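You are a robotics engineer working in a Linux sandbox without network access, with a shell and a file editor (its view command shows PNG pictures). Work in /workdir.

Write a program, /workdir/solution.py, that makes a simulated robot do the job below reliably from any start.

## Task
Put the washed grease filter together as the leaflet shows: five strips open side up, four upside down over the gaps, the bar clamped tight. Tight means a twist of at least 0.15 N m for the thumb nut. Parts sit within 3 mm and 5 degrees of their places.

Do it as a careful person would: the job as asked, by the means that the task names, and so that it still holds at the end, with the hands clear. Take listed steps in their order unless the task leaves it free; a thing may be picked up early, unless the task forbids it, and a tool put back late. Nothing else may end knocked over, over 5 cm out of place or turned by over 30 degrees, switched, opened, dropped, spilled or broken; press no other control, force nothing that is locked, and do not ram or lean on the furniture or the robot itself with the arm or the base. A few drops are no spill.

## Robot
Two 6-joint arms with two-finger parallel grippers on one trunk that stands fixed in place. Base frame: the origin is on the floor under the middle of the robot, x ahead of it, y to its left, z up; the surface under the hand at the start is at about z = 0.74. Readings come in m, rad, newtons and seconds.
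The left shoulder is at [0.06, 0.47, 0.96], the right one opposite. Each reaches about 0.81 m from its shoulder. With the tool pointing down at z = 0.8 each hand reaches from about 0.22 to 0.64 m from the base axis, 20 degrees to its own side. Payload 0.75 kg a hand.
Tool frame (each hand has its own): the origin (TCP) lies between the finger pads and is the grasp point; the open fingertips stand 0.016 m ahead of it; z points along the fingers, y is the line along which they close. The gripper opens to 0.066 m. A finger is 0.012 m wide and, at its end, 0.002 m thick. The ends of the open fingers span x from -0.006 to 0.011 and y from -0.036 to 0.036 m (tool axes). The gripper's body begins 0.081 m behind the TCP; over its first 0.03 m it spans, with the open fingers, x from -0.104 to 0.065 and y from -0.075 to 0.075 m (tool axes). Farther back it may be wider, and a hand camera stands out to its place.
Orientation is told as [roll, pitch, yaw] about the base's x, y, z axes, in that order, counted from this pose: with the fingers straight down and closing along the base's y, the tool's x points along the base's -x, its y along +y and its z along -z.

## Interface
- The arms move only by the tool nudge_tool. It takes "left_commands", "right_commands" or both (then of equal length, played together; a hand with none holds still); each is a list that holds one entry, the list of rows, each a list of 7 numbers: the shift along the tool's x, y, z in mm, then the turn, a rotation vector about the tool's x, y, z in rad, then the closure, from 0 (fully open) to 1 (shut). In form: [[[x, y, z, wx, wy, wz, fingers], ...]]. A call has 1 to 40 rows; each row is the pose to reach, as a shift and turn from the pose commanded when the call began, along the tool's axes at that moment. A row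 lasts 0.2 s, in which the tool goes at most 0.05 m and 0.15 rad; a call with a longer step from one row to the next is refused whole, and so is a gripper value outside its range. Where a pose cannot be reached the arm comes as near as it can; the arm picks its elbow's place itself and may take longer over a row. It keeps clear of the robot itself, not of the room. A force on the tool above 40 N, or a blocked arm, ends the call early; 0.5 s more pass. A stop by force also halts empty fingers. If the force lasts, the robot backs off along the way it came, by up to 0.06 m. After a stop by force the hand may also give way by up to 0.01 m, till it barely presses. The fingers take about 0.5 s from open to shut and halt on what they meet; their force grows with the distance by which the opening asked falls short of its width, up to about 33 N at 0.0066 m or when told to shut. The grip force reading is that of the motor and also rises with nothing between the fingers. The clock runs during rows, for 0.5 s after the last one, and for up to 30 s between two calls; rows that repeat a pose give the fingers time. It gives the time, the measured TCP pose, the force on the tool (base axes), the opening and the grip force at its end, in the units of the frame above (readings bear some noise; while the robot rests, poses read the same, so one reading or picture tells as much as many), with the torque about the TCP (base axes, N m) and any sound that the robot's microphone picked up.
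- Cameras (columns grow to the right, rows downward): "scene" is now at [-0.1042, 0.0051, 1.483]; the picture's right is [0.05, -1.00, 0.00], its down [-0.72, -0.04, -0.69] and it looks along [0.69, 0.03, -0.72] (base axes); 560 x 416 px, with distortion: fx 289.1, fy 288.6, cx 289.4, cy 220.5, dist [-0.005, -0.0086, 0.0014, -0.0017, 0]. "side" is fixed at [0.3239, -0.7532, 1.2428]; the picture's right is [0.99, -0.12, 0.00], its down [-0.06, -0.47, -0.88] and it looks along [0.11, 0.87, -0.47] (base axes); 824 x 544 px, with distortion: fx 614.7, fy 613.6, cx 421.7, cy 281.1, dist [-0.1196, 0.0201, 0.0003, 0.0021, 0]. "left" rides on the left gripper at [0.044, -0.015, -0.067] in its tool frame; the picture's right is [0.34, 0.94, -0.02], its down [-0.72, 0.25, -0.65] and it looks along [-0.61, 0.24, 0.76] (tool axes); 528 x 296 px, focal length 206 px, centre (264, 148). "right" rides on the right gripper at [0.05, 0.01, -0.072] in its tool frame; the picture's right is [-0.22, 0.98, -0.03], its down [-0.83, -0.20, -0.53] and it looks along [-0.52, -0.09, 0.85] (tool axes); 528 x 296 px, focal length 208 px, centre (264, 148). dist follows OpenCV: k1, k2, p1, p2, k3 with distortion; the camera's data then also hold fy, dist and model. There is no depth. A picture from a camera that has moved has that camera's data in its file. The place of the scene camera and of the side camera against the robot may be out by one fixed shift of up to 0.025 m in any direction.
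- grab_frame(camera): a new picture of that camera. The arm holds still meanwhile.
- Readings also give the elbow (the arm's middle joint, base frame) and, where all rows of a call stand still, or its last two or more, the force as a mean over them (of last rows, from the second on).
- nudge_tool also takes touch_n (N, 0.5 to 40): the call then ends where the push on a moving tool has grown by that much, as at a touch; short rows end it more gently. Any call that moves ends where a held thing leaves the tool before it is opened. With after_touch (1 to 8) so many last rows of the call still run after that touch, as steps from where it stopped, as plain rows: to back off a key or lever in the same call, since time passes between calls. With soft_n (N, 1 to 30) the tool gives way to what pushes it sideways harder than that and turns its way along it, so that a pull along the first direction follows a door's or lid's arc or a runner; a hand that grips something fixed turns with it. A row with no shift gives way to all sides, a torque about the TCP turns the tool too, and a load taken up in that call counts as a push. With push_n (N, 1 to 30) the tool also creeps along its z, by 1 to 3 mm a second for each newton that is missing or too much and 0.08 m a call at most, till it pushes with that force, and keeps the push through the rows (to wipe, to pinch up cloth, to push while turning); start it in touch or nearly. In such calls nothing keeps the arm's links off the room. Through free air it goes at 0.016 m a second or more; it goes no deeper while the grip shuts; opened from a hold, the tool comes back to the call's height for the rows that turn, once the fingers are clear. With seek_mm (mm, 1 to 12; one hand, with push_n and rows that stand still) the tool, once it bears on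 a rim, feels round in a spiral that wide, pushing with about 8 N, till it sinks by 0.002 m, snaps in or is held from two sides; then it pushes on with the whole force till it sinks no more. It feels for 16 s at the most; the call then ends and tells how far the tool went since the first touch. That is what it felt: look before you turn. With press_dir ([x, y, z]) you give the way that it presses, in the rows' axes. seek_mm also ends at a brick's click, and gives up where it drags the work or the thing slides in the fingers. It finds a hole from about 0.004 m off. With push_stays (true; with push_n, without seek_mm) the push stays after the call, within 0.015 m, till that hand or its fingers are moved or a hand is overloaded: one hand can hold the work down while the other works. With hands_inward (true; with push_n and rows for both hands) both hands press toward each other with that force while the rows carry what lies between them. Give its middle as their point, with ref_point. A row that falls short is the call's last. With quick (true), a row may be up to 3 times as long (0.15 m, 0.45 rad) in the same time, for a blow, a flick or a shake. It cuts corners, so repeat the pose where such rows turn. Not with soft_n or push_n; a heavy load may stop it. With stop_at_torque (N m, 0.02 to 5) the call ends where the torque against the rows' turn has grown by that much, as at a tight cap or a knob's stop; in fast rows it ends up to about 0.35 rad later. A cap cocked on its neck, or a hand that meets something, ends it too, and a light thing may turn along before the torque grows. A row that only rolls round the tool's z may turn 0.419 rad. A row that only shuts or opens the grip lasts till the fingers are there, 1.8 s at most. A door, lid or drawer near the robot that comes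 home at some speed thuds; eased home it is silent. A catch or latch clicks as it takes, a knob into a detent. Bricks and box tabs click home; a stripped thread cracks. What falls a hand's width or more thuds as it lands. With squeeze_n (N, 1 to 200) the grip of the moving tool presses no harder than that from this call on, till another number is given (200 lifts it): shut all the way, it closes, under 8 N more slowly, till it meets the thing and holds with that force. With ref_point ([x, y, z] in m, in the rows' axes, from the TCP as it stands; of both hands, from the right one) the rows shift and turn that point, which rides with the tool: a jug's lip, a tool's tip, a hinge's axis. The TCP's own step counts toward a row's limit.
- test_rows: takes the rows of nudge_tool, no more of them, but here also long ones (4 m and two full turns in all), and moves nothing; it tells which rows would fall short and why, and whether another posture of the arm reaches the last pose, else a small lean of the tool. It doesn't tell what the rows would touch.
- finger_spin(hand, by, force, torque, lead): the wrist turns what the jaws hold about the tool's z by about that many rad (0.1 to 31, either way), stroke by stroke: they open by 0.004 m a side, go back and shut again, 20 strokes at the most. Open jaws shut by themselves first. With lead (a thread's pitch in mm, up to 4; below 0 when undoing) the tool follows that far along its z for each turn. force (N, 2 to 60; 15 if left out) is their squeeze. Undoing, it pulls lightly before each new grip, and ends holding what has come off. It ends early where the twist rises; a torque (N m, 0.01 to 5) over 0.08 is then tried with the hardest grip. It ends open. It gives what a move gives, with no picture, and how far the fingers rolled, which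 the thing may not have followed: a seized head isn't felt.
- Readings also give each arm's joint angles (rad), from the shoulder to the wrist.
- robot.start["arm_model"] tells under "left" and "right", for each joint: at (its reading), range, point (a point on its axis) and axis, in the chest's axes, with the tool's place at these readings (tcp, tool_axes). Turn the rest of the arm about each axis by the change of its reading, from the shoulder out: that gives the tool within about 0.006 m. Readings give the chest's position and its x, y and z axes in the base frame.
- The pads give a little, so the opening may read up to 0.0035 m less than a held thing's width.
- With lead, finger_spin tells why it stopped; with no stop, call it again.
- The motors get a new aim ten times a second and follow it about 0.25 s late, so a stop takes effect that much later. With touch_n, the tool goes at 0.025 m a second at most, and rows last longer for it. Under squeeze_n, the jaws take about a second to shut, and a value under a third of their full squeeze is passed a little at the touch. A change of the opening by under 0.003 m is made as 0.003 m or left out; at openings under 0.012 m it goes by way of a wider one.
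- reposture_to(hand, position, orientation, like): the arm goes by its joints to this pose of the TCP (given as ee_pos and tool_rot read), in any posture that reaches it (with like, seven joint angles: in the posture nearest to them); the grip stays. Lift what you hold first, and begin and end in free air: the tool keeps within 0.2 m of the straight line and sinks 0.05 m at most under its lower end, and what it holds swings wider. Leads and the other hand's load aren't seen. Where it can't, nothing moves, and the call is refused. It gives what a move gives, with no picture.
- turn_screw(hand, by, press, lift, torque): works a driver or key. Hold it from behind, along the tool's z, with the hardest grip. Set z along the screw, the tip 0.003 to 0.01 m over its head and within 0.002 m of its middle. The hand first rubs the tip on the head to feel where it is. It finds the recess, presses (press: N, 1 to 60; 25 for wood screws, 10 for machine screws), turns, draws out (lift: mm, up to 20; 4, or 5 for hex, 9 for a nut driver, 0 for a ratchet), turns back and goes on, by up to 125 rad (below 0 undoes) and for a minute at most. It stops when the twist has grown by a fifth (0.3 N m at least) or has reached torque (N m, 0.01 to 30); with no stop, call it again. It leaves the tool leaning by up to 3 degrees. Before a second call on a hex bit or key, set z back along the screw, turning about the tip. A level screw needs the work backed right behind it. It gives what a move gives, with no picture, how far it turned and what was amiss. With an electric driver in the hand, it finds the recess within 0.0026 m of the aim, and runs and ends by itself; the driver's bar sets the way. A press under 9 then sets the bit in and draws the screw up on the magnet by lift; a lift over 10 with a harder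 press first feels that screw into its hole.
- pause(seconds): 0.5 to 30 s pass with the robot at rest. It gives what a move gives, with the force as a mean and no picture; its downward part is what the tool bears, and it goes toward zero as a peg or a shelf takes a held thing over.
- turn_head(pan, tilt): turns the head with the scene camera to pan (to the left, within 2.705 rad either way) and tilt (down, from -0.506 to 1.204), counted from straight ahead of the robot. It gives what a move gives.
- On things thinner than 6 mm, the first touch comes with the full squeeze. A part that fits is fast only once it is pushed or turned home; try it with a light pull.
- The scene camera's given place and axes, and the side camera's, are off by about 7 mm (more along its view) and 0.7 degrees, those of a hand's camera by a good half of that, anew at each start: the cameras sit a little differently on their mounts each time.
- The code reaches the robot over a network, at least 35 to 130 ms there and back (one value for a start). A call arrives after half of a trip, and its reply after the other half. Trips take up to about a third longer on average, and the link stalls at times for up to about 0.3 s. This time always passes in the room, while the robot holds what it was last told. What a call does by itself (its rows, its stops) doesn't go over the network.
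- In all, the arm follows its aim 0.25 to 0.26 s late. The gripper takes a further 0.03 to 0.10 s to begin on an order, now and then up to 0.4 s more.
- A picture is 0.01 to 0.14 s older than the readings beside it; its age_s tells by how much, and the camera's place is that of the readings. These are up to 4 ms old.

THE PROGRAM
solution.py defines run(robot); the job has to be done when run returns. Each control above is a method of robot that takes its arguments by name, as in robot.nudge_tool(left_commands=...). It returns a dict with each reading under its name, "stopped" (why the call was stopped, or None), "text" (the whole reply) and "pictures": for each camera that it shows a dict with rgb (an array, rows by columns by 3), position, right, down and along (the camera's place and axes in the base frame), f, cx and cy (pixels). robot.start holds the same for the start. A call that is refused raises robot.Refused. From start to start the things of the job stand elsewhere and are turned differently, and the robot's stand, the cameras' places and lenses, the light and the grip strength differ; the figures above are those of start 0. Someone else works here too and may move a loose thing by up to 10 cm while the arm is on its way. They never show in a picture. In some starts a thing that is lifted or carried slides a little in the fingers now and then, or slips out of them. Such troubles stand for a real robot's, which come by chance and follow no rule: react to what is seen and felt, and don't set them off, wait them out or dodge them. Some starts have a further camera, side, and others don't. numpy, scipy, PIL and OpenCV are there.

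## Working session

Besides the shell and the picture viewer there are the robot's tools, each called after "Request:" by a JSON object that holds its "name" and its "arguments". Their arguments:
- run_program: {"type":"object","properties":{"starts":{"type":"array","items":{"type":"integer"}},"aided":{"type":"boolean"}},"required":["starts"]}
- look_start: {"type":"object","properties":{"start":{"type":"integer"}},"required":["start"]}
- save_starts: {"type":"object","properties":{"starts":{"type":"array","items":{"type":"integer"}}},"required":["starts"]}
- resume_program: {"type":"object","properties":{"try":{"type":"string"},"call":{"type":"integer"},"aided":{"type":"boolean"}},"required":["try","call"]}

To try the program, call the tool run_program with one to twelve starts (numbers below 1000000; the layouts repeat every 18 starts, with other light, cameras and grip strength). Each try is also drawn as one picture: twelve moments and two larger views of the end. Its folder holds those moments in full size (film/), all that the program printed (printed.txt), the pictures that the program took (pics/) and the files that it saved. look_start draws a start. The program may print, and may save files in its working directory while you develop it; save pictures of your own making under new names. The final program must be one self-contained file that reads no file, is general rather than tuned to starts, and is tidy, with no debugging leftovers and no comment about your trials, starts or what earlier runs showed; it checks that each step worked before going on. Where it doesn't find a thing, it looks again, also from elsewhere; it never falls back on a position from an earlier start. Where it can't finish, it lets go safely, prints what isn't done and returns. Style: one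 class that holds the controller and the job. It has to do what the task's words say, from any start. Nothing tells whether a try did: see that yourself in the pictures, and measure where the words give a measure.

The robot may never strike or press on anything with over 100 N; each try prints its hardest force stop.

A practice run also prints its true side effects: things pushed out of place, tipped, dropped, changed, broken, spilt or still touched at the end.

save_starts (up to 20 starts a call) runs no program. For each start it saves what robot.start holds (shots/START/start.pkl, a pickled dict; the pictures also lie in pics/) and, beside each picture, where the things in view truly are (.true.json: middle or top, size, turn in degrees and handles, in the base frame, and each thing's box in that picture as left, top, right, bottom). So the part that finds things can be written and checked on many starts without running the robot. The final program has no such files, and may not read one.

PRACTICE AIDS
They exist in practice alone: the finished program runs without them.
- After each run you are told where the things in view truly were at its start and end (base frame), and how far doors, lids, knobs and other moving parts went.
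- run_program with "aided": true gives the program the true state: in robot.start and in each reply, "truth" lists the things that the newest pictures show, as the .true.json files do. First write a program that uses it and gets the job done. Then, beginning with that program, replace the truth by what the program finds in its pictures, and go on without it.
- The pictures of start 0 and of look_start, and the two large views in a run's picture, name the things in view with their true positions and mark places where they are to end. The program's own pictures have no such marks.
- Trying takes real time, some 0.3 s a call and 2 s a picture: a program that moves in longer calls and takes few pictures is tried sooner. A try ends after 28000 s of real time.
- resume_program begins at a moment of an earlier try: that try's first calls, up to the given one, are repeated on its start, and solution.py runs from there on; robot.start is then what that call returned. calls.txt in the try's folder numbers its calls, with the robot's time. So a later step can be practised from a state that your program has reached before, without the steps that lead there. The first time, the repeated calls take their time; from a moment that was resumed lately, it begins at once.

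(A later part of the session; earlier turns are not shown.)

```bash
cd /workdir; cat src/a_geometry.py src/b_vision.py src/c_job.py
```

```text
"""Puts a baffle grease filter together: nine strips, the clamp bar and two thumb nuts.

All parts are found by fitting edge models to pictures. The filter's frame and the robot's
own fingers serve as the targets on which the arms and the hand cameras are calibrated.
Poses are 4 x 4 matrices in the base frame, lengths are metres unless said otherwise.
"""
import functools
import itertools
from types import SimpleNamespace as Record

import cv2
import numpy as np
from scipy.optimize import least_squares, linear_sum_assignment
from scipy.spatial.transform import Rotation

HANDS = {"left": 1, "right": -1}
OTHER = {"left": "right", "right": "left"}
JOINTS = [0, 1, 3, 4, 5, 6]
DOWN = np.diag([-1.0, 1.0, -1.0, 1.0])
WRIST = 0.2
REACH = 0.58
FULL_REACH = 0.598
JOINT_MARGINS = np.array([0.12, 0.03, 0.12, 0.12, 0.12, 0.12])
DECK = Record(front=0.178, top=0.88, side=0.66, slope=0.55)
OPEN = 0.066
TIP = np.array([0.0036, 0.0, 0.016])

# Twists on a nut in N m: the job asks for 0.15, and the rest allows for the readings' error.
TWIST = Record(felt=0.08, enough=0.19, aim=0.24)
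# The tries at putting a part in: how far it slips lengthwise, and how wide it is wiggled.
INSERTIONS = ((0.0027, 0.0), (0.0037, 0.001), (0.0017, 0.0015), (0.0047, 0.002), (0.0027, 0.003))
MAX_SETBACKS = 16

# The filter's proportions. Its size is measured, as a factor on these.
PITCH = 0.05
FRAME = Record(x=0.1461, y=0.0912, top=0.0281, inner_x=0.11685, inner_y=0.08645, ledge_y=0.06915,
               ledge=0.00235, block_y=0.07585, block_top=0.0259, stud_x=0.1315, stud_r=0.0026,
               stud_top=0.048, lower=0.0034, upper=0.0117, bar=0.03, thread=0.0405, tight=0.0345)
STRIP = Record(x=0.0852, y=0.0154, z=0.0082, wall=0.0009, width=0.0319)
ROLLS = {"lower strip": 0.0, "tipped strip": np.pi / 2, "upper strip": np.pi}
BAR = Record(x=0.1455, y=0.0115, top=0.003, grip_x=0.036, grip_y=0.0066, grip_top=0.0262,
             hole_r=0.004)
NUT = Record(r=0.0131, hub=0.0046, top=0.017, hole_r=0.0032, lead=0.001, step=0.25, press=0.005)
BOARD = Record(x=0.407, y=0.1535, z=0.0117)

# Camera stations for the left hand; the right one's are their mirror images.
# On the frame: the aim's shift along it, the eye's offset from the aim, the hand's yaw.
CALIBRATION_VIEWS = ((0.03, -0.12, 0.05, 0.32, 0.0), (0.06, -0.02, 0.1, 0.24, 0.5),
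                     (0.02, -0.18, 0.02, 0.2, -0.2), (0.05, -0.08, 0.2, 0.24, -1.2),
                     (0.05, -0.02, 0.06, 0.24, -1.7), (0.04, -0.08, 0.04, 0.27, 1.5),
                     (0.04, -0.02, 0.06, 0.28, 2.6), (0.02, -0.08, 0.0, 0.25, 3.2),
                     (0.04, -0.1, 0.14, 0.26, 0.3))
# On a stud: the eye's offset from it and the hand's yaw.
STUD_VIEWS = ((-0.17, 0.06, 0.15, -0.3), (0.0, 0.17, 0.19, -1.3))
# Over the table: the aim's x and y, how far ahead of it the eye is, the hand's yaw.
SURVEY_VIEWS = ((0.25, 0.1, 0.03, 0.0), (0.42, 0.08, -0.06, 0.0), (0.57, 0.08, -0.14, 0.0),
                (0.25, 0.3, 0.02, -1.4), (0.42, 0.22, 0.0, -1.4), (0.55, 0.32, -0.04, -1.4),
                (0.42, 0.42, 0.0, -1.4), (0.24, 0.42, 0.02, 0.0), (0.38, 0.34, -0.03, 0.0),
                (0.58, 0.44, -0.08, 0.0), (0.23, 0.57, 0.1, 0.0), (0.45, 0.57, -0.04, 0.0),
                (0.66, 0.28, -0.12, 0.0))
# Where the hands pass a strip between them: x, y and the height over the board.
MEETING = (0.39, 0.0, 0.11)
WORK_AREA = ((0.1, 0.8), (-0.65, 0.75))

# What the planner counts for things, in units of about one awkward grasp.
COST = Record(pinch=1.0, slant=2.5, mishap=1.5, easy=2.2, relay=2.5, slide=2.5, out_of_reach=8.0)


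# ---------------------------------------------------------------- poses

def rigid(rotation, position):
    matrix = np.eye(4)
    matrix[:3, :3], matrix[:3, 3] = rotation, position
    return matrix


def shift(x=0.0, y=0.0, z=0.0):
    return rigid(np.eye(3), (x, y, z))


def turn(x=0.0, y=0.0, z=0.0):
    return rigid(cv2.Rodrigues(np.array([x, y, z], float))[0], 0.0)


def inverse(pose):
    return rigid(pose[:3, :3].T, -pose[:3, :3].T @ pose[:3, 3])


def from_vector(vector):
    return shift(*vector[:3]) @ turn(*vector[3:])


def to_vector(pose):
    return np.r_[pose[:3, 3], Rotation.from_matrix(pose[:3, :3]).as_rotvec()]


def apply(pose, points):
    return np.asarray(points) @ pose[:3, :3].T + pose[:3, 3]


def adjoint(pose):
    """Carries small shifts and turns from the axes of pose into the axes it is given in."""
    rotation = pose[:3, :3]
    return np.block([[rotation, np.cross(pose[:3, 3], rotation.T).T], [np.zeros((3, 3)), rotation]])


def between(start, end, share):
    return start @ from_vector(share * to_vector(inverse(start) @ end))


def line(start, end, step=0.008):
    count = int(norm((end - start)[:3, 3]) / step) + 1
    return [between(start, end, (k + 1) / count) for k in range(count)]


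def heading(pose):
    return np.arctan2(pose[1, 0], pose[0, 0])


def level_at(pose, height):
    return shift(*pose[:2, 3], height) @ turn(z=heading(pose))


def norm(vectors):
    return np.linalg.norm(vectors, axis=-1)


def unit(vectors):
    return vectors / (norm(vectors)[..., None] + 1e-12)


def spread(across, up, lean, swing, pose=None):
    """The root of a pose's covariance in its own axes, told about its z or else the vertical."""
    root = np.diag([across, across, up, lean, lean, swing])
    return root if pose is None else adjoint(rigid(pose[:3, :3].T, 0.0)) @ root


# ---------------------------------------------------------------- kinematics

def chain_of(start, hand):
    model, chest = start["arm_model"][hand], np.array(start["chest position"])
    axes = Rotation.from_matrix(np.array(model["tool_axes"]).T).as_matrix()
    return Record(at=np.array(model["at"])[JOINTS], limits=np.array(model["range"])[JOINTS],
                  points=np.array(model["point"])[JOINTS] + chest,
                  axes=unit(np.array(model["axis"])[JOINTS]),
                  tool=rigid(axes, np.array(model["tcp"]) + chest))


def forward(chain, angles, with_jacobian=False):
    pose, axes, points = np.eye(4), [], []
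    for axis, point, angle in zip(chain.axes, chain.points, angles - chain.at):
        axes.append(pose[:3, :3] @ axis)
        points.append(apply(pose, point))
        rotation = cv2.Rodrigues(axis * angle)[0]
        pose = pose @ rigid(rotation, point - rotation @ point)
    pose = pose @ chain.tool
    if not with_jacobian:
        return pose
    return pose, np.c_[np.cross(axes, pose[:3, 3] - points), axes].T


def backward(chain, pose, angles):
    """The joint angles near the given ones that bring the tool to pose."""
    for _ in range(40):
        reached, jacobian = forward(chain, angles, True)
        error = np.r_[(pose - reached)[:3, 3], to_vector(pose @ inverse(reached))[3:]]
        if np.abs(error).max() < 1e-6:
            break
        step = np.linalg.solve(jacobian.T @ jacobian + 1e-6 * np.eye(6), jacobian.T @ error)
        angles = angles + step / max(1.0, np.abs(step).max() / 0.5)
    return angles


def parking_pose(hand):
    return shift(0.26, 0.55 * HANDS[hand], 1.05) @ DOWN


def wrist_of(pose):
    return pose[:3, 3] - WRIST * pose[:3, 2]


def backed_off(pose, distance):
    """A tool pose moved upward, but not along the line on which the fingers close."""
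    return shift(*distance * unit((0, 0, 1) - pose[2, 1] * pose[:3, 1])) @ pose


def stretch(chain, pose):
    return norm(wrist_of(pose) - chain.points[1])


def in_range(chain, angles, margin):
    return ((angles > chain.limits[:, 0] + margin) & (angles < chain.limits[:, 1] - margin)).all()


def body_clearance(points):
    """How far the nearest of some points is ahead of the robot's deck and shoulders."""
    x, y, z = np.moveaxis(points, -1, 0)
    return np.min(x - DECK.front + DECK.slope * (z - DECK.top).clip(min=0), axis=-1,
                  initial=1.0, where=np.abs(y) < DECK.side)


def give(chain, angles):
    """How far each joint hangs off its aim, and how far friction lets it trail, in rad."""
    load = 0.042 * max(norm((wrist_of(forward(chain, angles)) - chain.points[1])[:2]) - 0.2, 0.07)
    return (np.array([0.0, 0.005 + load, 0.011, 0.0, 0.001, 0.0]),
            np.array([0.004, load, 0.008, 0.003, 0.002, 0.006]))


def posture(chain, pose, reach, margin):
    """Joint angles for pose with the elbow up and the wrist bent down, or None."""
    if not 0.15 < stretch(chain, pose) < reach:
        return None
    way = wrist_of(pose) - chain.points[1]
    angles = np.array([np.arctan2(way[1], way[0]) * chain.axes[0, 2], 0.3, 1.4, 0.0, 1.4, 0.0])
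    reached, jacobian = forward(chain, angles, True)
    angles[5] = to_vector(pose @ inverse(reached))[3:] @ jacobian[3:, 5]
    angles = backward(chain, pose, angles)
    angles[5] = (angles[5] + np.pi) % (2 * np.pi) - np.pi
    exact = np.abs(forward(chain, angles) - pose).max() < 1e-4
    usual = abs(angles[3]) < 1.4 and angles[4] > 0.3
    return angles if exact and usual and in_range(chain, angles, margin) else None


# ---------------------------------------------------------------- shapes

def box(x, y, z):
    return np.sort(np.array([x, y, z], float).T, axis=0)


def corners(solid):
    return np.array(list(itertools.product(*solid.T)))


def box_edges(solid):
    return [(a, b) for a, b in itertools.combinations(corners(solid), 2) if (a != b).sum() == 1]


def ring(x, z, radius, count):
    angles = np.linspace(0, 2 * np.pi, count + 1)
    radius = 2 * radius / (1 + np.cos(np.pi / count))
    points = np.c_[x + radius * np.cos(angles), radius * np.sin(angles), np.full(count + 1, z)]
    return list(zip(points, points[1:]))


def shape_of(edges, solids, size=1.0, rods=(), dark=()):
    """Edges, the boxes that hide them, upright rods (x, radius, foot, top) and black spots."""
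    edges = size * np.array(edges, float)
    blocks = [*solids, *(box((x - r, x + r), (-r, r), heights) for x, r, *heights in rods)]
    return Record(edges=edges, solids=size * np.reshape(solids, (-1, 2, 3)),
                  rods=size * np.reshape(rods, (-1, 4)), dark=size * np.reshape(dark, (-1, 3)),
                  blocks=size * np.array(blocks),
                  bounds=np.array([edges.min((0, 1)) * (1, 1, 0), edges.max((0, 1))]))


def frame_shape(size):
    f, edges, solids, rods = FRAME, [], [], []
    outline = [(-0.00805, f.ledge), (-0.00805, 0.0211), (-0.00585, f.block_top),
               (0.00585, f.block_top), (0.00805, 0.0211), (0.00805, f.ledge)]
    for side in (-1, 1):
        x, y, inner_x, inner_y = side * np.array([f.x, f.y, f.inner_x, f.inner_y])
        solids += [box((inner_x, x), (-y, y), (0, f.top)), box((-x, x), (inner_y, y), (0, f.top)),
                   box((-x, x), (side * f.ledge_y, y), (0, f.ledge))]
        for b, z in ((f.inner_y, f.top), (f.ledge_y, 0)):
            edges.append(((inner_x, -b, z), (inner_x, b, z)))
        for b, z in ((inner_y, f.top), (inner_y, f.ledge), (side * f.ledge_y, f.ledge)):
            edges.append(((-inner_x, b, z), (inner_x, b, z)))
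        for a in (-inner_x, inner_x):
            edges += [((a, inner_y, f.ledge), (a, inner_y, f.top)),
                      ((a, inner_y, f.ledge), (a, side * f.ledge_y, f.ledge))]
        for middle in (np.arange(4) - 1.5) * PITCH:
            face = np.array([(middle + a, side * f.block_y, z) for a, z in outline])
            back = np.array([(middle + a, inner_y, z) for a, z in outline])
            edges += [(ends[k - 1], ends[k]) for ends in (face, back) for k in range(6)]
            edges += [(face[k], back[k]) for k in (0, 2, 3, 5)]
            solids += [box((middle - a, middle + a), (side * f.block_y, y), (0, z))
                       for a, z in outline[3:5]]
        rods.append((side * f.stud_x, f.stud_r, f.top, f.stud_top))
        edges += ring(side * f.stud_x, f.stud_top, f.stud_r, 6)
    edges += box_edges(box((-f.x, f.x), (-f.y, f.y), (0, f.top)))
    return shape_of(edges, solids, size, rods)


def strip_shape(size, roll, top_only=False):
    """A channel along x, rolled from open side up."""
    x, y, z, wall = STRIP.x, STRIP.y, STRIP.z, STRIP.wall
    edges, solids = [], [box((-x, x), (-y, y), (-z, wall - z))]
    for side in (-1, 1):
        solids.append(box((-x, x), (side * y, side * (y - wall)), (-z, z)))
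        edges += [((-x, side * b, c), (x, side * b, c))
                  for b, c in ((y, z), (y, -z), (y - wall, wall - z))]
        for b, c in ((y, -z),) if roll else ((y, -z), (y - wall, wall - z)):
            end = [(side * x, *corner) for corner in ((-b, z), (-b, c), (b, c), (b, z))]
            edges += zip(end, end[1:])
    edges, solids = apply(turn(x=roll), edges), np.sort(apply(turn(x=roll), solids), axis=1)
    foot = (0, 0, edges[..., 2].min())
    edges, solids = edges - foot, solids - foot
    shape = shape_of(edges[edges[..., 2].min(1) > 0.002] if top_only else edges, solids, size)
    if roll:
        shape.blocks = shape.bounds[None]
    return shape


def bar_shape(size):
    """A flat plate along x with two holes and a black grip."""
    solids = [box((-BAR.x, BAR.x), (-BAR.y, BAR.y), (0, BAR.top)),
              box((-BAR.grip_x, BAR.grip_x), (-BAR.grip_y, BAR.grip_y), (BAR.top, BAR.grip_top))]
    edges = [(a, b) for solid in solids for a, b in box_edges(solid) if a[2] > 0]
    for side in (-1, 1):
        edges += ring(side * FRAME.stud_x, BAR.top, BAR.hole_r, 8)
    return shape_of(edges, solids, size, dark=[(x, 0, 0.02) for x in (-0.025, 0, 0.025)])


def nut_shape(size):
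    """A knurled disc that stands on a narrow hub."""
    edges = ring(0, NUT.hub, NUT.r, 20) + ring(0, NUT.top, NUT.r, 20)
    edges += ring(0, NUT.top, NUT.hole_r, 8)
    dark = [(x, y, 0.011) for x in (-0.005, 0.005) for y in (-0.005, 0.005)]
    return shape_of(edges, [], size, [(0, NUT.r, NUT.hub, NUT.top)], dark)


def board_shape(x, y):
    """The board, together with the table under it."""
    solid = box((-x, x), (-y, y), (-0.2, 0))
    return shape_of(box_edges(solid), [solid])


def finger_hulls(gap):
    """Convex pieces that wrap the fingers, in the tool's axes."""
    wedge = [(x, y, 16) for x in (-1.5, 8.5) for y in (0, 2.3)]
    wedge += [(x, y, -46) for x in (-24, 21.5) for y in (5, 29)]
    profile = ((16, -24), (27, -40), (29, -46), (27, -54), (24, -64), (-30, -64), (-26, -46))
    heel = [(x, y, z) for y in (4, 29) for x, z in profile]
    return [(np.array(piece) / 1000 + (0, gap / 2, 0)) * (1, side, 1)
            for piece in (wedge, heel) for side in (-1, 1)]


def body_hulls():
    """Boxes that wrap the rest of a hand: slide, wrist, bracket and camera."""
    return [corners(box(*sides)) / 1000 for sides in (
        ((-28, 28), (-77, 77), (-105, -62)), ((-40, 32), (-35, 35), (-230, -100)),
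        ((-106, -25), (-28, 28), (-135, -81)), ((25, 72), (-32, 32), (-96, -62)))]


def finger_outline(gap):
    """Points on the fingers' silhouette and its directions, with the finger to one same side."""
    points, directions = [], []
    for side in (-1, 1):
        path = np.array([(-21.1, 5.5, -39.9), (-1.2, 0, 16), (8.4, 0, 16), (8.4, 2.2, 16),
< truncated lines 349-759 >
....4), (2.0, 0.2), (1.4, 0.1), (1.0, 0.05), (0.8, 0.0)):
        moves = trials @ root.T
        turns = Rotation.from_rotvec(moves[:, 3:]).as_matrix()
        score, count = np.zeros(len(moves)), 1
        for view, points, wanted in batches:
            to_camera = inverse(view.pose) @ pose
            seen = points @ np.float32(to_camera[:3, :3] @ turns).transpose(0, 2, 1)
            seen += np.float32(apply(to_camera, moves[:, :3]))[:, None]
            field = read(cv2.GaussianBlur(edge_field(view), (0, 0), blur), project(view, seen))
            agreement = field[..., 0] * wanted[:, 0] + field[..., 1] * wanted[:, 1]
            score += agreement.clip(min=0).sum(1)
            count += len(points)
        trials = trials[np.argsort(0.002 * (trials ** 2).sum(1) - score / count)[:30]]
        if scatter:
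            trials = np.repeat(trials, 20, axis=0)
            trials = trials + scatter * random.normal(size=trials.shape)
    fits = [refine(views, shape, pose @ from_vector(root @ trial), root, others, pose)
            for trial in (trials[0], trials[15])]
    return max(fits, key=lambda fit: fit.score)


def best_fit(views, shape, guesses, others, margin):
    """The proof and pose of the best of some searches; later ones must be better by a margin."""
    best = (-1.0, None)
    for guess, root in guesses:
        pose = search(views, shape, guess, root, others).pose
        proof = support(views, shape, pose, others)
        if proof > best[0] + margin:
            best = (proof, pose)
    return best


def fit_fingers(view, gap):
    """The tool's pose as a hand camera shows it, from the fingers' dark silhouette."""
    points, directions = finger_outline(gap)
    _, normals = edge_normals(view, np.eye(4), points, directions)
    place = np.zeros(3)
    for step, blur in ((0.003, 4.0), (0.0007, 1.5)):
        light = cv2.GaussianBlur(np.minimum(view.lab[..., 0], 40), (0, 0), blur)
        trials = place + step * np.array(list(itertools.product(range(-6, 7), repeat=3)))
        pixels = pixels_of(view, points + trials[:, None])
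        contrast = read(light, pixels + blur * normals) - read(light, pixels - blur * normals)
        place = trials[contrast.mean(1).argmax()]
    root = adjoint(view.pose) @ spread(0.005, 0.006, 0.005, 0.005)
    return align([view], lambda *_: (points, directions), shift(*place), np.eye(4), root,
                 (3.0, 2.0, 1.2, 0.7, 0.5), rising=True)


def darkness(views, points):
    """The share of the sightings of these points in which they look black."""
    shades = []
    for view in views if len(points) else ():
        pixels = pixels_of(view, points)
        shades.extend(read(view.lab, pixels[None])[0, in_sight(view, pixels), 0])
    return np.mean(np.array(shades) < 45) if shades else 1.0


def plan_view(views, area, height, cell=0.002):
    """The views' edges and colours laid onto a level plane, steep and near views counting most."""
    x, y = np.meshgrid(np.arange(*area[0], cell), np.arange(*area[1], cell))
    grid = np.float32(np.dstack([x, y, np.full_like(x, height)]))
    field, colour, total = np.zeros(x.shape, complex), np.zeros(grid.shape), np.zeros(x.shape)
    for view in views:
        pixels = pixels_of(view, grid)
        distance = norm(grid - view.pose[:3, 3])
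        weight = in_sight(view, pixels) * (view.pose[2, 3] - height) ** 3 / distance ** 4
        edge = read(edge_field(view), pixels)
        normal = np.sqrt(edge[..., 0] + 1j * edge[..., 1])
        along_y, along_x = np.gradient(pixels[..., 0] - 1j * pixels[..., 1])
        normal = (normal * along_x).real + 1j * (normal * along_y).real
        field += weight * norm(edge) * (normal / (np.abs(normal) + 1e-9)) ** 2
        colour += weight[..., None] * read(view.lab, pixels)
        total += weight
    colour = np.float32(colour / (total[..., None] + 1e-9))
    return Record(field=field / (total + 0.1), colour=colour, seen=total > 0.1,
                  corner=np.array([area[0][0], area[1][0]]), cell=cell)


def turned(plan, angle):
    """Lays a plan's x along a heading: a function for its images, and one from pixels to places."""
    rows, columns = plan.field.shape
    rotation = turn(z=angle)[:2, :2]
    size = np.int32(np.abs(rotation.T) @ (columns, rows))
    matrix = np.c_[rotation, np.array([columns, rows]) / 2 - rotation @ size / 2]

    def warp(image):
        return cv2.warpAffine(np.float32(image), matrix, tuple(size),
                              flags=cv2.INTER_LINEAR | cv2.WARP_INVERSE_MAP)
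    return warp, lambda column, row: plan.corner + plan.cell * matrix @ (column, row, 1)


def line_evidence(plan, angle):
    """How much each cell of a plan looks like an edge along this heading."""
    strength = np.abs(plan.field)
    agreement = -(plan.field * np.exp(-2j * angle)).real / (strength + 1e-9)
    return strength * agreement.clip(min=0) ** 3


def best_pair(evidence, unlike, spacing):
    """The strength and the rows of two edges about so far apart, with the sought hue between."""
    rows = np.arange(len(evidence))
    steps = evidence * (np.roll(unlike, 5, 0) - np.roll(unlike, -5, 0))
    steps = np.convolve(steps.sum(1), (1, 2, 1), "same")
    well_spaced = np.abs((rows - rows[:, None]) / spacing - 1) < 0.06
    strength = np.outer(steps.clip(min=0), -steps) * well_spaced
    return strength.max(), *np.unravel_index(strength.argmax(), strength.shape)


def summits(score, count):
    rows, columns = np.nonzero((score >= cv2.dilate(score, np.ones((7, 7)))) & (score > 0.05))
    best = np.argsort(-score[rows, columns])[:count]
    return zip(score[rows, columns][best], columns[best], rows[best])


def rectangles(plan, half_length, half_width, count, headings=(0, np.pi)):
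    """The likeliest level poses, at height nought, of a rectangle's outline in a plan."""
    a, b, found = round(half_length / plan.cell), round(half_width / plan.cell), []
    for angle in np.arange(*headings, 0.004 / half_length):
        warp, place = turned(plan, angle)
        sides = cv2.blur(warp(line_evidence(plan, angle)), (2 * a + 1, 3))
        ends = cv2.blur(warp(line_evidence(plan, angle + np.pi / 2)), (5, 2 * b + 1))
        score = (np.sqrt(np.abs(np.roll(sides, b, 0) * np.roll(sides, -b, 0)))
                 + max(0.25, b / a) * (np.roll(ends, a, 1) + np.roll(ends, -a, 1)))
        found += [(value, shift(*place(column, row)) @ turn(z=angle))
                  for value, column, row in summits(score, count)]
    chosen = []
    for _, pose in sorted(found, key=lambda entry: -entry[0]):
        offsets = [np.abs(inverse(other) @ pose) for other in chosen]
        if all(o[0, 3] > 0.03 or o[1, 3] > 0.008 or o[1, 0] > 0.2 for o in offsets):
            chosen.append(pose)
        if len(chosen) == count:
            break
    return chosen


def dark_spots(plan, radius, count):
    """The likeliest places of a black disc in a plan."""
    light = np.float32(np.where(plan.seen, plan.colour[..., 0], 30).clip(25, 55) / 30)
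    radius /= plan.cell
    size = 2 * int(1.5 * radius) + 1
    around = cv2.morphologyEx(light, cv2.MORPH_CLOSE,
                              cv2.getStructuringElement(cv2.MORPH_ELLIPSE, (size, size)))
    score = cv2.GaussianBlur(around - light, (0, 0), 0.6 * radius)
    return [shift(*(plan.corner + plan.cell * np.array([column, row])))
            for _, column, row in summits(score, count)]


class Setback(Exception):
    """A step did not work out; the job looks again and goes on from what it finds."""


class FilterAssembly:
    def __init__(self, robot):
        self.robot, self.reading = robot, robot.start
        self.arms = {}
        for hand in HANDS:
            read_pose = self.read_pose(hand)
            mount = inverse(read_pose) @ view_of(robot.start["pictures"][hand]).pose
            self.arms[hand] = Record(
                chain=chain_of(robot.start, hand), offsets=np.zeros(6),
                told_mount=mount, mount=mount, fingers=None,
                command=read_pose, closure=0.0, bias=np.zeros(6), lead=np.zeros(6),
                part=None, grasp=None, hold=None, refuge=None)
        self.size = self.level = self.frame = self.board = self.kinds = None
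        self.parts, self.seats, self.phantoms, self.mishaps = [], [], [], []

    # ------------------------------------------------------------ readings

    def read_pose(self, hand):
        rotation = Rotation.from_euler("xyz", self.reading[f"{hand}_tool_rot"]).as_matrix()
        return rigid(rotation, self.reading[f"{hand}_ee_pos"]) @ DOWN

    def angles(self, hand, pose=None):
        near = np.array(self.reading[f"{hand}_joint angles"])[JOINTS]
        return backward(self.arms[hand].chain, self.read_pose(hand) if pose is None else pose, near)

    def tool(self, hand):
        """Where the tool truly is."""
        arm = self.arms[hand]
        return forward(arm.chain, self.angles(hand) + arm.offsets)

    def nearest_hand(self, pose):
        return "left" if pose[1, 3] > 0 else "right"

    def gap(self, hand):
        return self.reading[f"{hand}_finger_gap"]

    def look(self, hand):
        """A new picture of a hand's camera, with the hands blanked out."""
        arm = self.arms[hand]
        view = view_of(self.robot.grab_frame(camera=hand)["pictures"][hand])
        view.hand, view.angles = hand, self.angles(hand, view.pose @ inverse(arm.told_mount))
        view.tool = forward(arm.chain, view.angles + arm.offsets)
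        view.pose = view.tool @ arm.mount
        view.at = len(getattr(self.robot, 'log', ())) - 1  #D
        view.tools = {hand: view.tool, OTHER[hand]: self.tool(OTHER[hand])}
        blank_out(view, [apply(view.tool, hull) for hull in finger_hulls(self.gap(hand))])
        blank_out(view, [apply(self.tool(OTHER[hand]), hull)
                         for hull in finger_hulls(self.gap(OTHER[hand])) + body_hulls()])
        return view

    def look_with_both(self):
        return [self.look(hand) for hand in HANDS]

    # ------------------------------------------------------------ calibration

    def calibrate_fingers(self, hand):
        arm, view = self.arms[hand], self.look(hand)
        view.pose, view.free[:] = arm.told_mount, 1
        fit = fit_fingers(view, self.gap(hand))
        if fit.score < 0.55:
            raise Setback(f"the {hand} camera doesn't show its fingers clearly")
        arm.mount = arm.fingers = inverse(fit.pose) @ arm.told_mount

    def spot_frame(self, view, level, sizes):
        """The best fit of the frame anywhere in one view, and its size."""
        plan = plan_view([view], ((0.15, 0.8), (-0.45, 0.55)), level + FRAME.top, 0.003)
        fits = [(search([view], frame_shape(size), shift(z=level) @ pose,
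                        spread(0.01, 0.008, 0.01, 0.03), draws=500), size)
                for size in sizes for pose in rectangles(plan, size * FRAME.x, size * FRAME.y, 8)]
        return max(fits, key=lambda entry: entry[0].score * (entry[0].count > 90))

    def adjust(self, views, guess):
        """Fits joint offsets, camera mounts and the frame to its sightings; gives each view the
        spread within which it should show the frame."""
        per_arm = np.r_[0.02, 0.02, 0.02, 0.05, 0.04, 0.05, [0.0005] * 3, [0.005] * 3]
        scales = np.r_[per_arm, per_arm, 0.02, 0.02, 0.015, 0.02, 0.03]

        def assume(values):
            values = values * scales
            for arm, own in zip(self.arms.values(), values[:24].reshape(2, 12)):
                arm.offsets = own[:6]
                arm.mount = shift(*TIP) @ from_vector(own[6:]) @ shift(*-TIP) @ arm.fingers
            self.frame.pose = guess.pose @ shift(*values[24:27]) @ turn(z=values[27])
            self.size = guess.size + values[28]
            for view in views:
                arm = self.arms[view.hand]
                view.pose = forward(arm.chain, view.angles + arm.offsets) @ arm.mount
            poses = np.array([inverse(view.pose) @ self.frame.pose for view in views])
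            poses[:, :3, 3] /= self.size
            return poses

        def misfits(values):
            rows = [values]
            for view, pose in zip(views, assume(values)):
                if view.sighting:
                    miss = view.sighting.weight @ to_vector(inverse(view.sighting.pose) @ pose)
                    view.misfit = norm(miss)
                    rows.append(miss * np.sqrt(np.log1p(miss @ miss / 16) * 16 / (miss @ miss)))
            return np.concatenate(rows)

        result = least_squares(misfits, guess.values, ftol=1e-3, max_nfev=12)
        guess.values = result.x
        root = np.linalg.cholesky(np.linalg.inv(result.jac.T @ result.jac))
        varied = np.array([assume(result.x + 0.1 * column) for column in root.T])
        for k, (view, pose) in enumerate(zip(views, assume(result.x))):
            moves = 10 * np.array([to_vector(inverse(pose) @ other) for other in varied[:, k]]).T
            moves = np.c_[moves, 1.5 * self.play(view, self.frame.pose)]
            view.root = np.linalg.cholesky(moves @ moves.T)
        self.frame.shape = frame_shape(self.size)

    def play(self, view, pose):
        """How far what calibration leaves over may shift a pose seen in this view."""
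        wrist = view.pose @ inverse(self.arms[view.hand].mount) @ shift(z=-WRIST)
        return adjoint(inverse(pose) @ wrist) @ spread(0.0004, 0.0004, 0.002, 0.003)

    def sight_frame(self, view, draws):
        fit = search([view], self.frame.shape, self.frame.pose, view.root, draws=draws)
        view.sighting, view.score = None, fit.score * (fit.count > 100)
        if view.score > 0.6:
            play = self.play(view, fit.pose)
            covariance = np.linalg.inv(fit.information + np.eye(6)) + play @ play.T
            pose = inverse(view.pose) @ fit.pose
            pose[:3, 3] /= self.size
            view.sighting = Record(pose=pose, weight=np.linalg.inv(np.linalg.cholesky(covariance)))

    def calibrate(self, views):
        guess = Record(pose=self.frame.pose, size=self.size, values=np.zeros(29))
        for view in views:
            view.sighting = None
        for trusted, draws in ((1, 5000), (4, 2000), (None, 600), (None, 100)):
            self.adjust(views, guess)
            for view in views:
                self.sight_frame(view, draws)
            if draws == 5000: DEBUG(np.array([view.score for view in views]))  #D
            for hand in HANDS if trusted else ():
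                own = sorted((view for view in views if view.hand == hand), key=lambda v: -v.score)
                for view in own[trusted:]:
                    view.sighting = None
        self.adjust(views, guess)
        for hand in HANDS:
            if sum(view.hand == hand and view.misfit < 6 for view in views if view.sighting) < 6:
                raise Setback(f"the {hand} camera's sightings of the frame don't agree")
        DEBUG('misfit', np.array([v.misfit if v.sighting else -1 for v in views]).round(1), 'size', self.size)  #D
```

```bash
cd /workdir; export OMP_NUM_THREADS=1; cat dev/t18.py; cat dev/t23.py; ls cases | wc -l; (cd dev; nohup python3 t18.py 027_10_0641 027_10_0802 027_12_0612 027_3_1062 027_3_1394 027_3_1480 027_8_0781 027_0_0603 027_2_0681 022_16_0000 022_17_0000 > /tmp/b2.txt 2>&1 &)
```

```text
from lib import *
import lib; lib.DEBUG=lambda *a,**k:None
def one(name):
    J,V,T=case(name); t=time.process_time(); S=V[:26]
    J.refind_frame(S); J.review(best_views(S,J.frame.shape,J.frame.pose,5)); before=J.loose()
    J.find_parts(S,before); out=judge(J,T)
    return '%s %.0fs min %.2f %s'%(name,time.process_time()-t,min([p.proof for p in J.loose()]+[1]),'; '.join(out))
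if __name__=='__main__':
    from multiprocessing import Pool
    names=sorted({os.path.basename(f)[:-4] for a in sys.argv[1:] for f in glob.glob('/workdir/cases/'+a+'*')})
    for s in Pool(2).imap(one,names): print(s,flush=True)
from lib import *
import lib; lib.DEBUG=lambda *a,**k:None
def one(name):
    J,V,T=case(name); t=time.process_time(); S=V[:int(os.environ.get('N',26))]
    J.refind_frame(S); J.review(best_views(S,J.frame.shape,J.frame.pose,5)); before=J.loose()
    J.find_parts(S,before); out=judge(J,T); s='%s %.0fs %s\n'%(name,time.process_time()-t,'; '.join(out))
    TT=[q for q in centres(J,T) if all(norm(middle(p)-q['centre'])>0.007+0.02*norm(middle(p)-middle(J.frame)) or abs(tilt_of(p)-q['tilt'])>10 for p in J.parts)]
    J.parts=J.things(J.frame,*J.doubtful())
    for q in TT:
        s+='  true %s %s in frame %s\n'%(q['name'],q['tilt'],(apply(inverse(J.frame.pose),q['centre'])*1000).round())
        c=[p for p in J.found if p.kind.name[-3:]==q['name'][-3:]]; c.sort(key=lambda p:norm(middle(p)-q['centre'])*1000+abs(tilt_of(p)-q['tilt'])*0.3)
        for p in c[:3]+sorted([p for p in c if norm(middle(p)-q['centre'])<0.03],key=lambda p:-p.proof)[:3]:
            near=best_views(S,p.shape,p.pose,4)
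            s+='     %s %.2f raw %.2f way %.2f op %.2f e%s %.0f rest %d over %d\n'%(p.kind.name[0],p.proof,support(near,p.shape,p.pose,J.around(p)),right_way_up(S,p),opacity(S,p,[J.frame]+J.fitted()),((middle(p)-q['centre'])*1000).round(),tilt_of(p),J.rests(p),J.overlaps(p))
    return s
if __name__=='__main__':
    from multiprocessing import Pool
    for s in Pool(2).imap(one,sys.argv[1:]): print(s,flush=True,end='')
155
```

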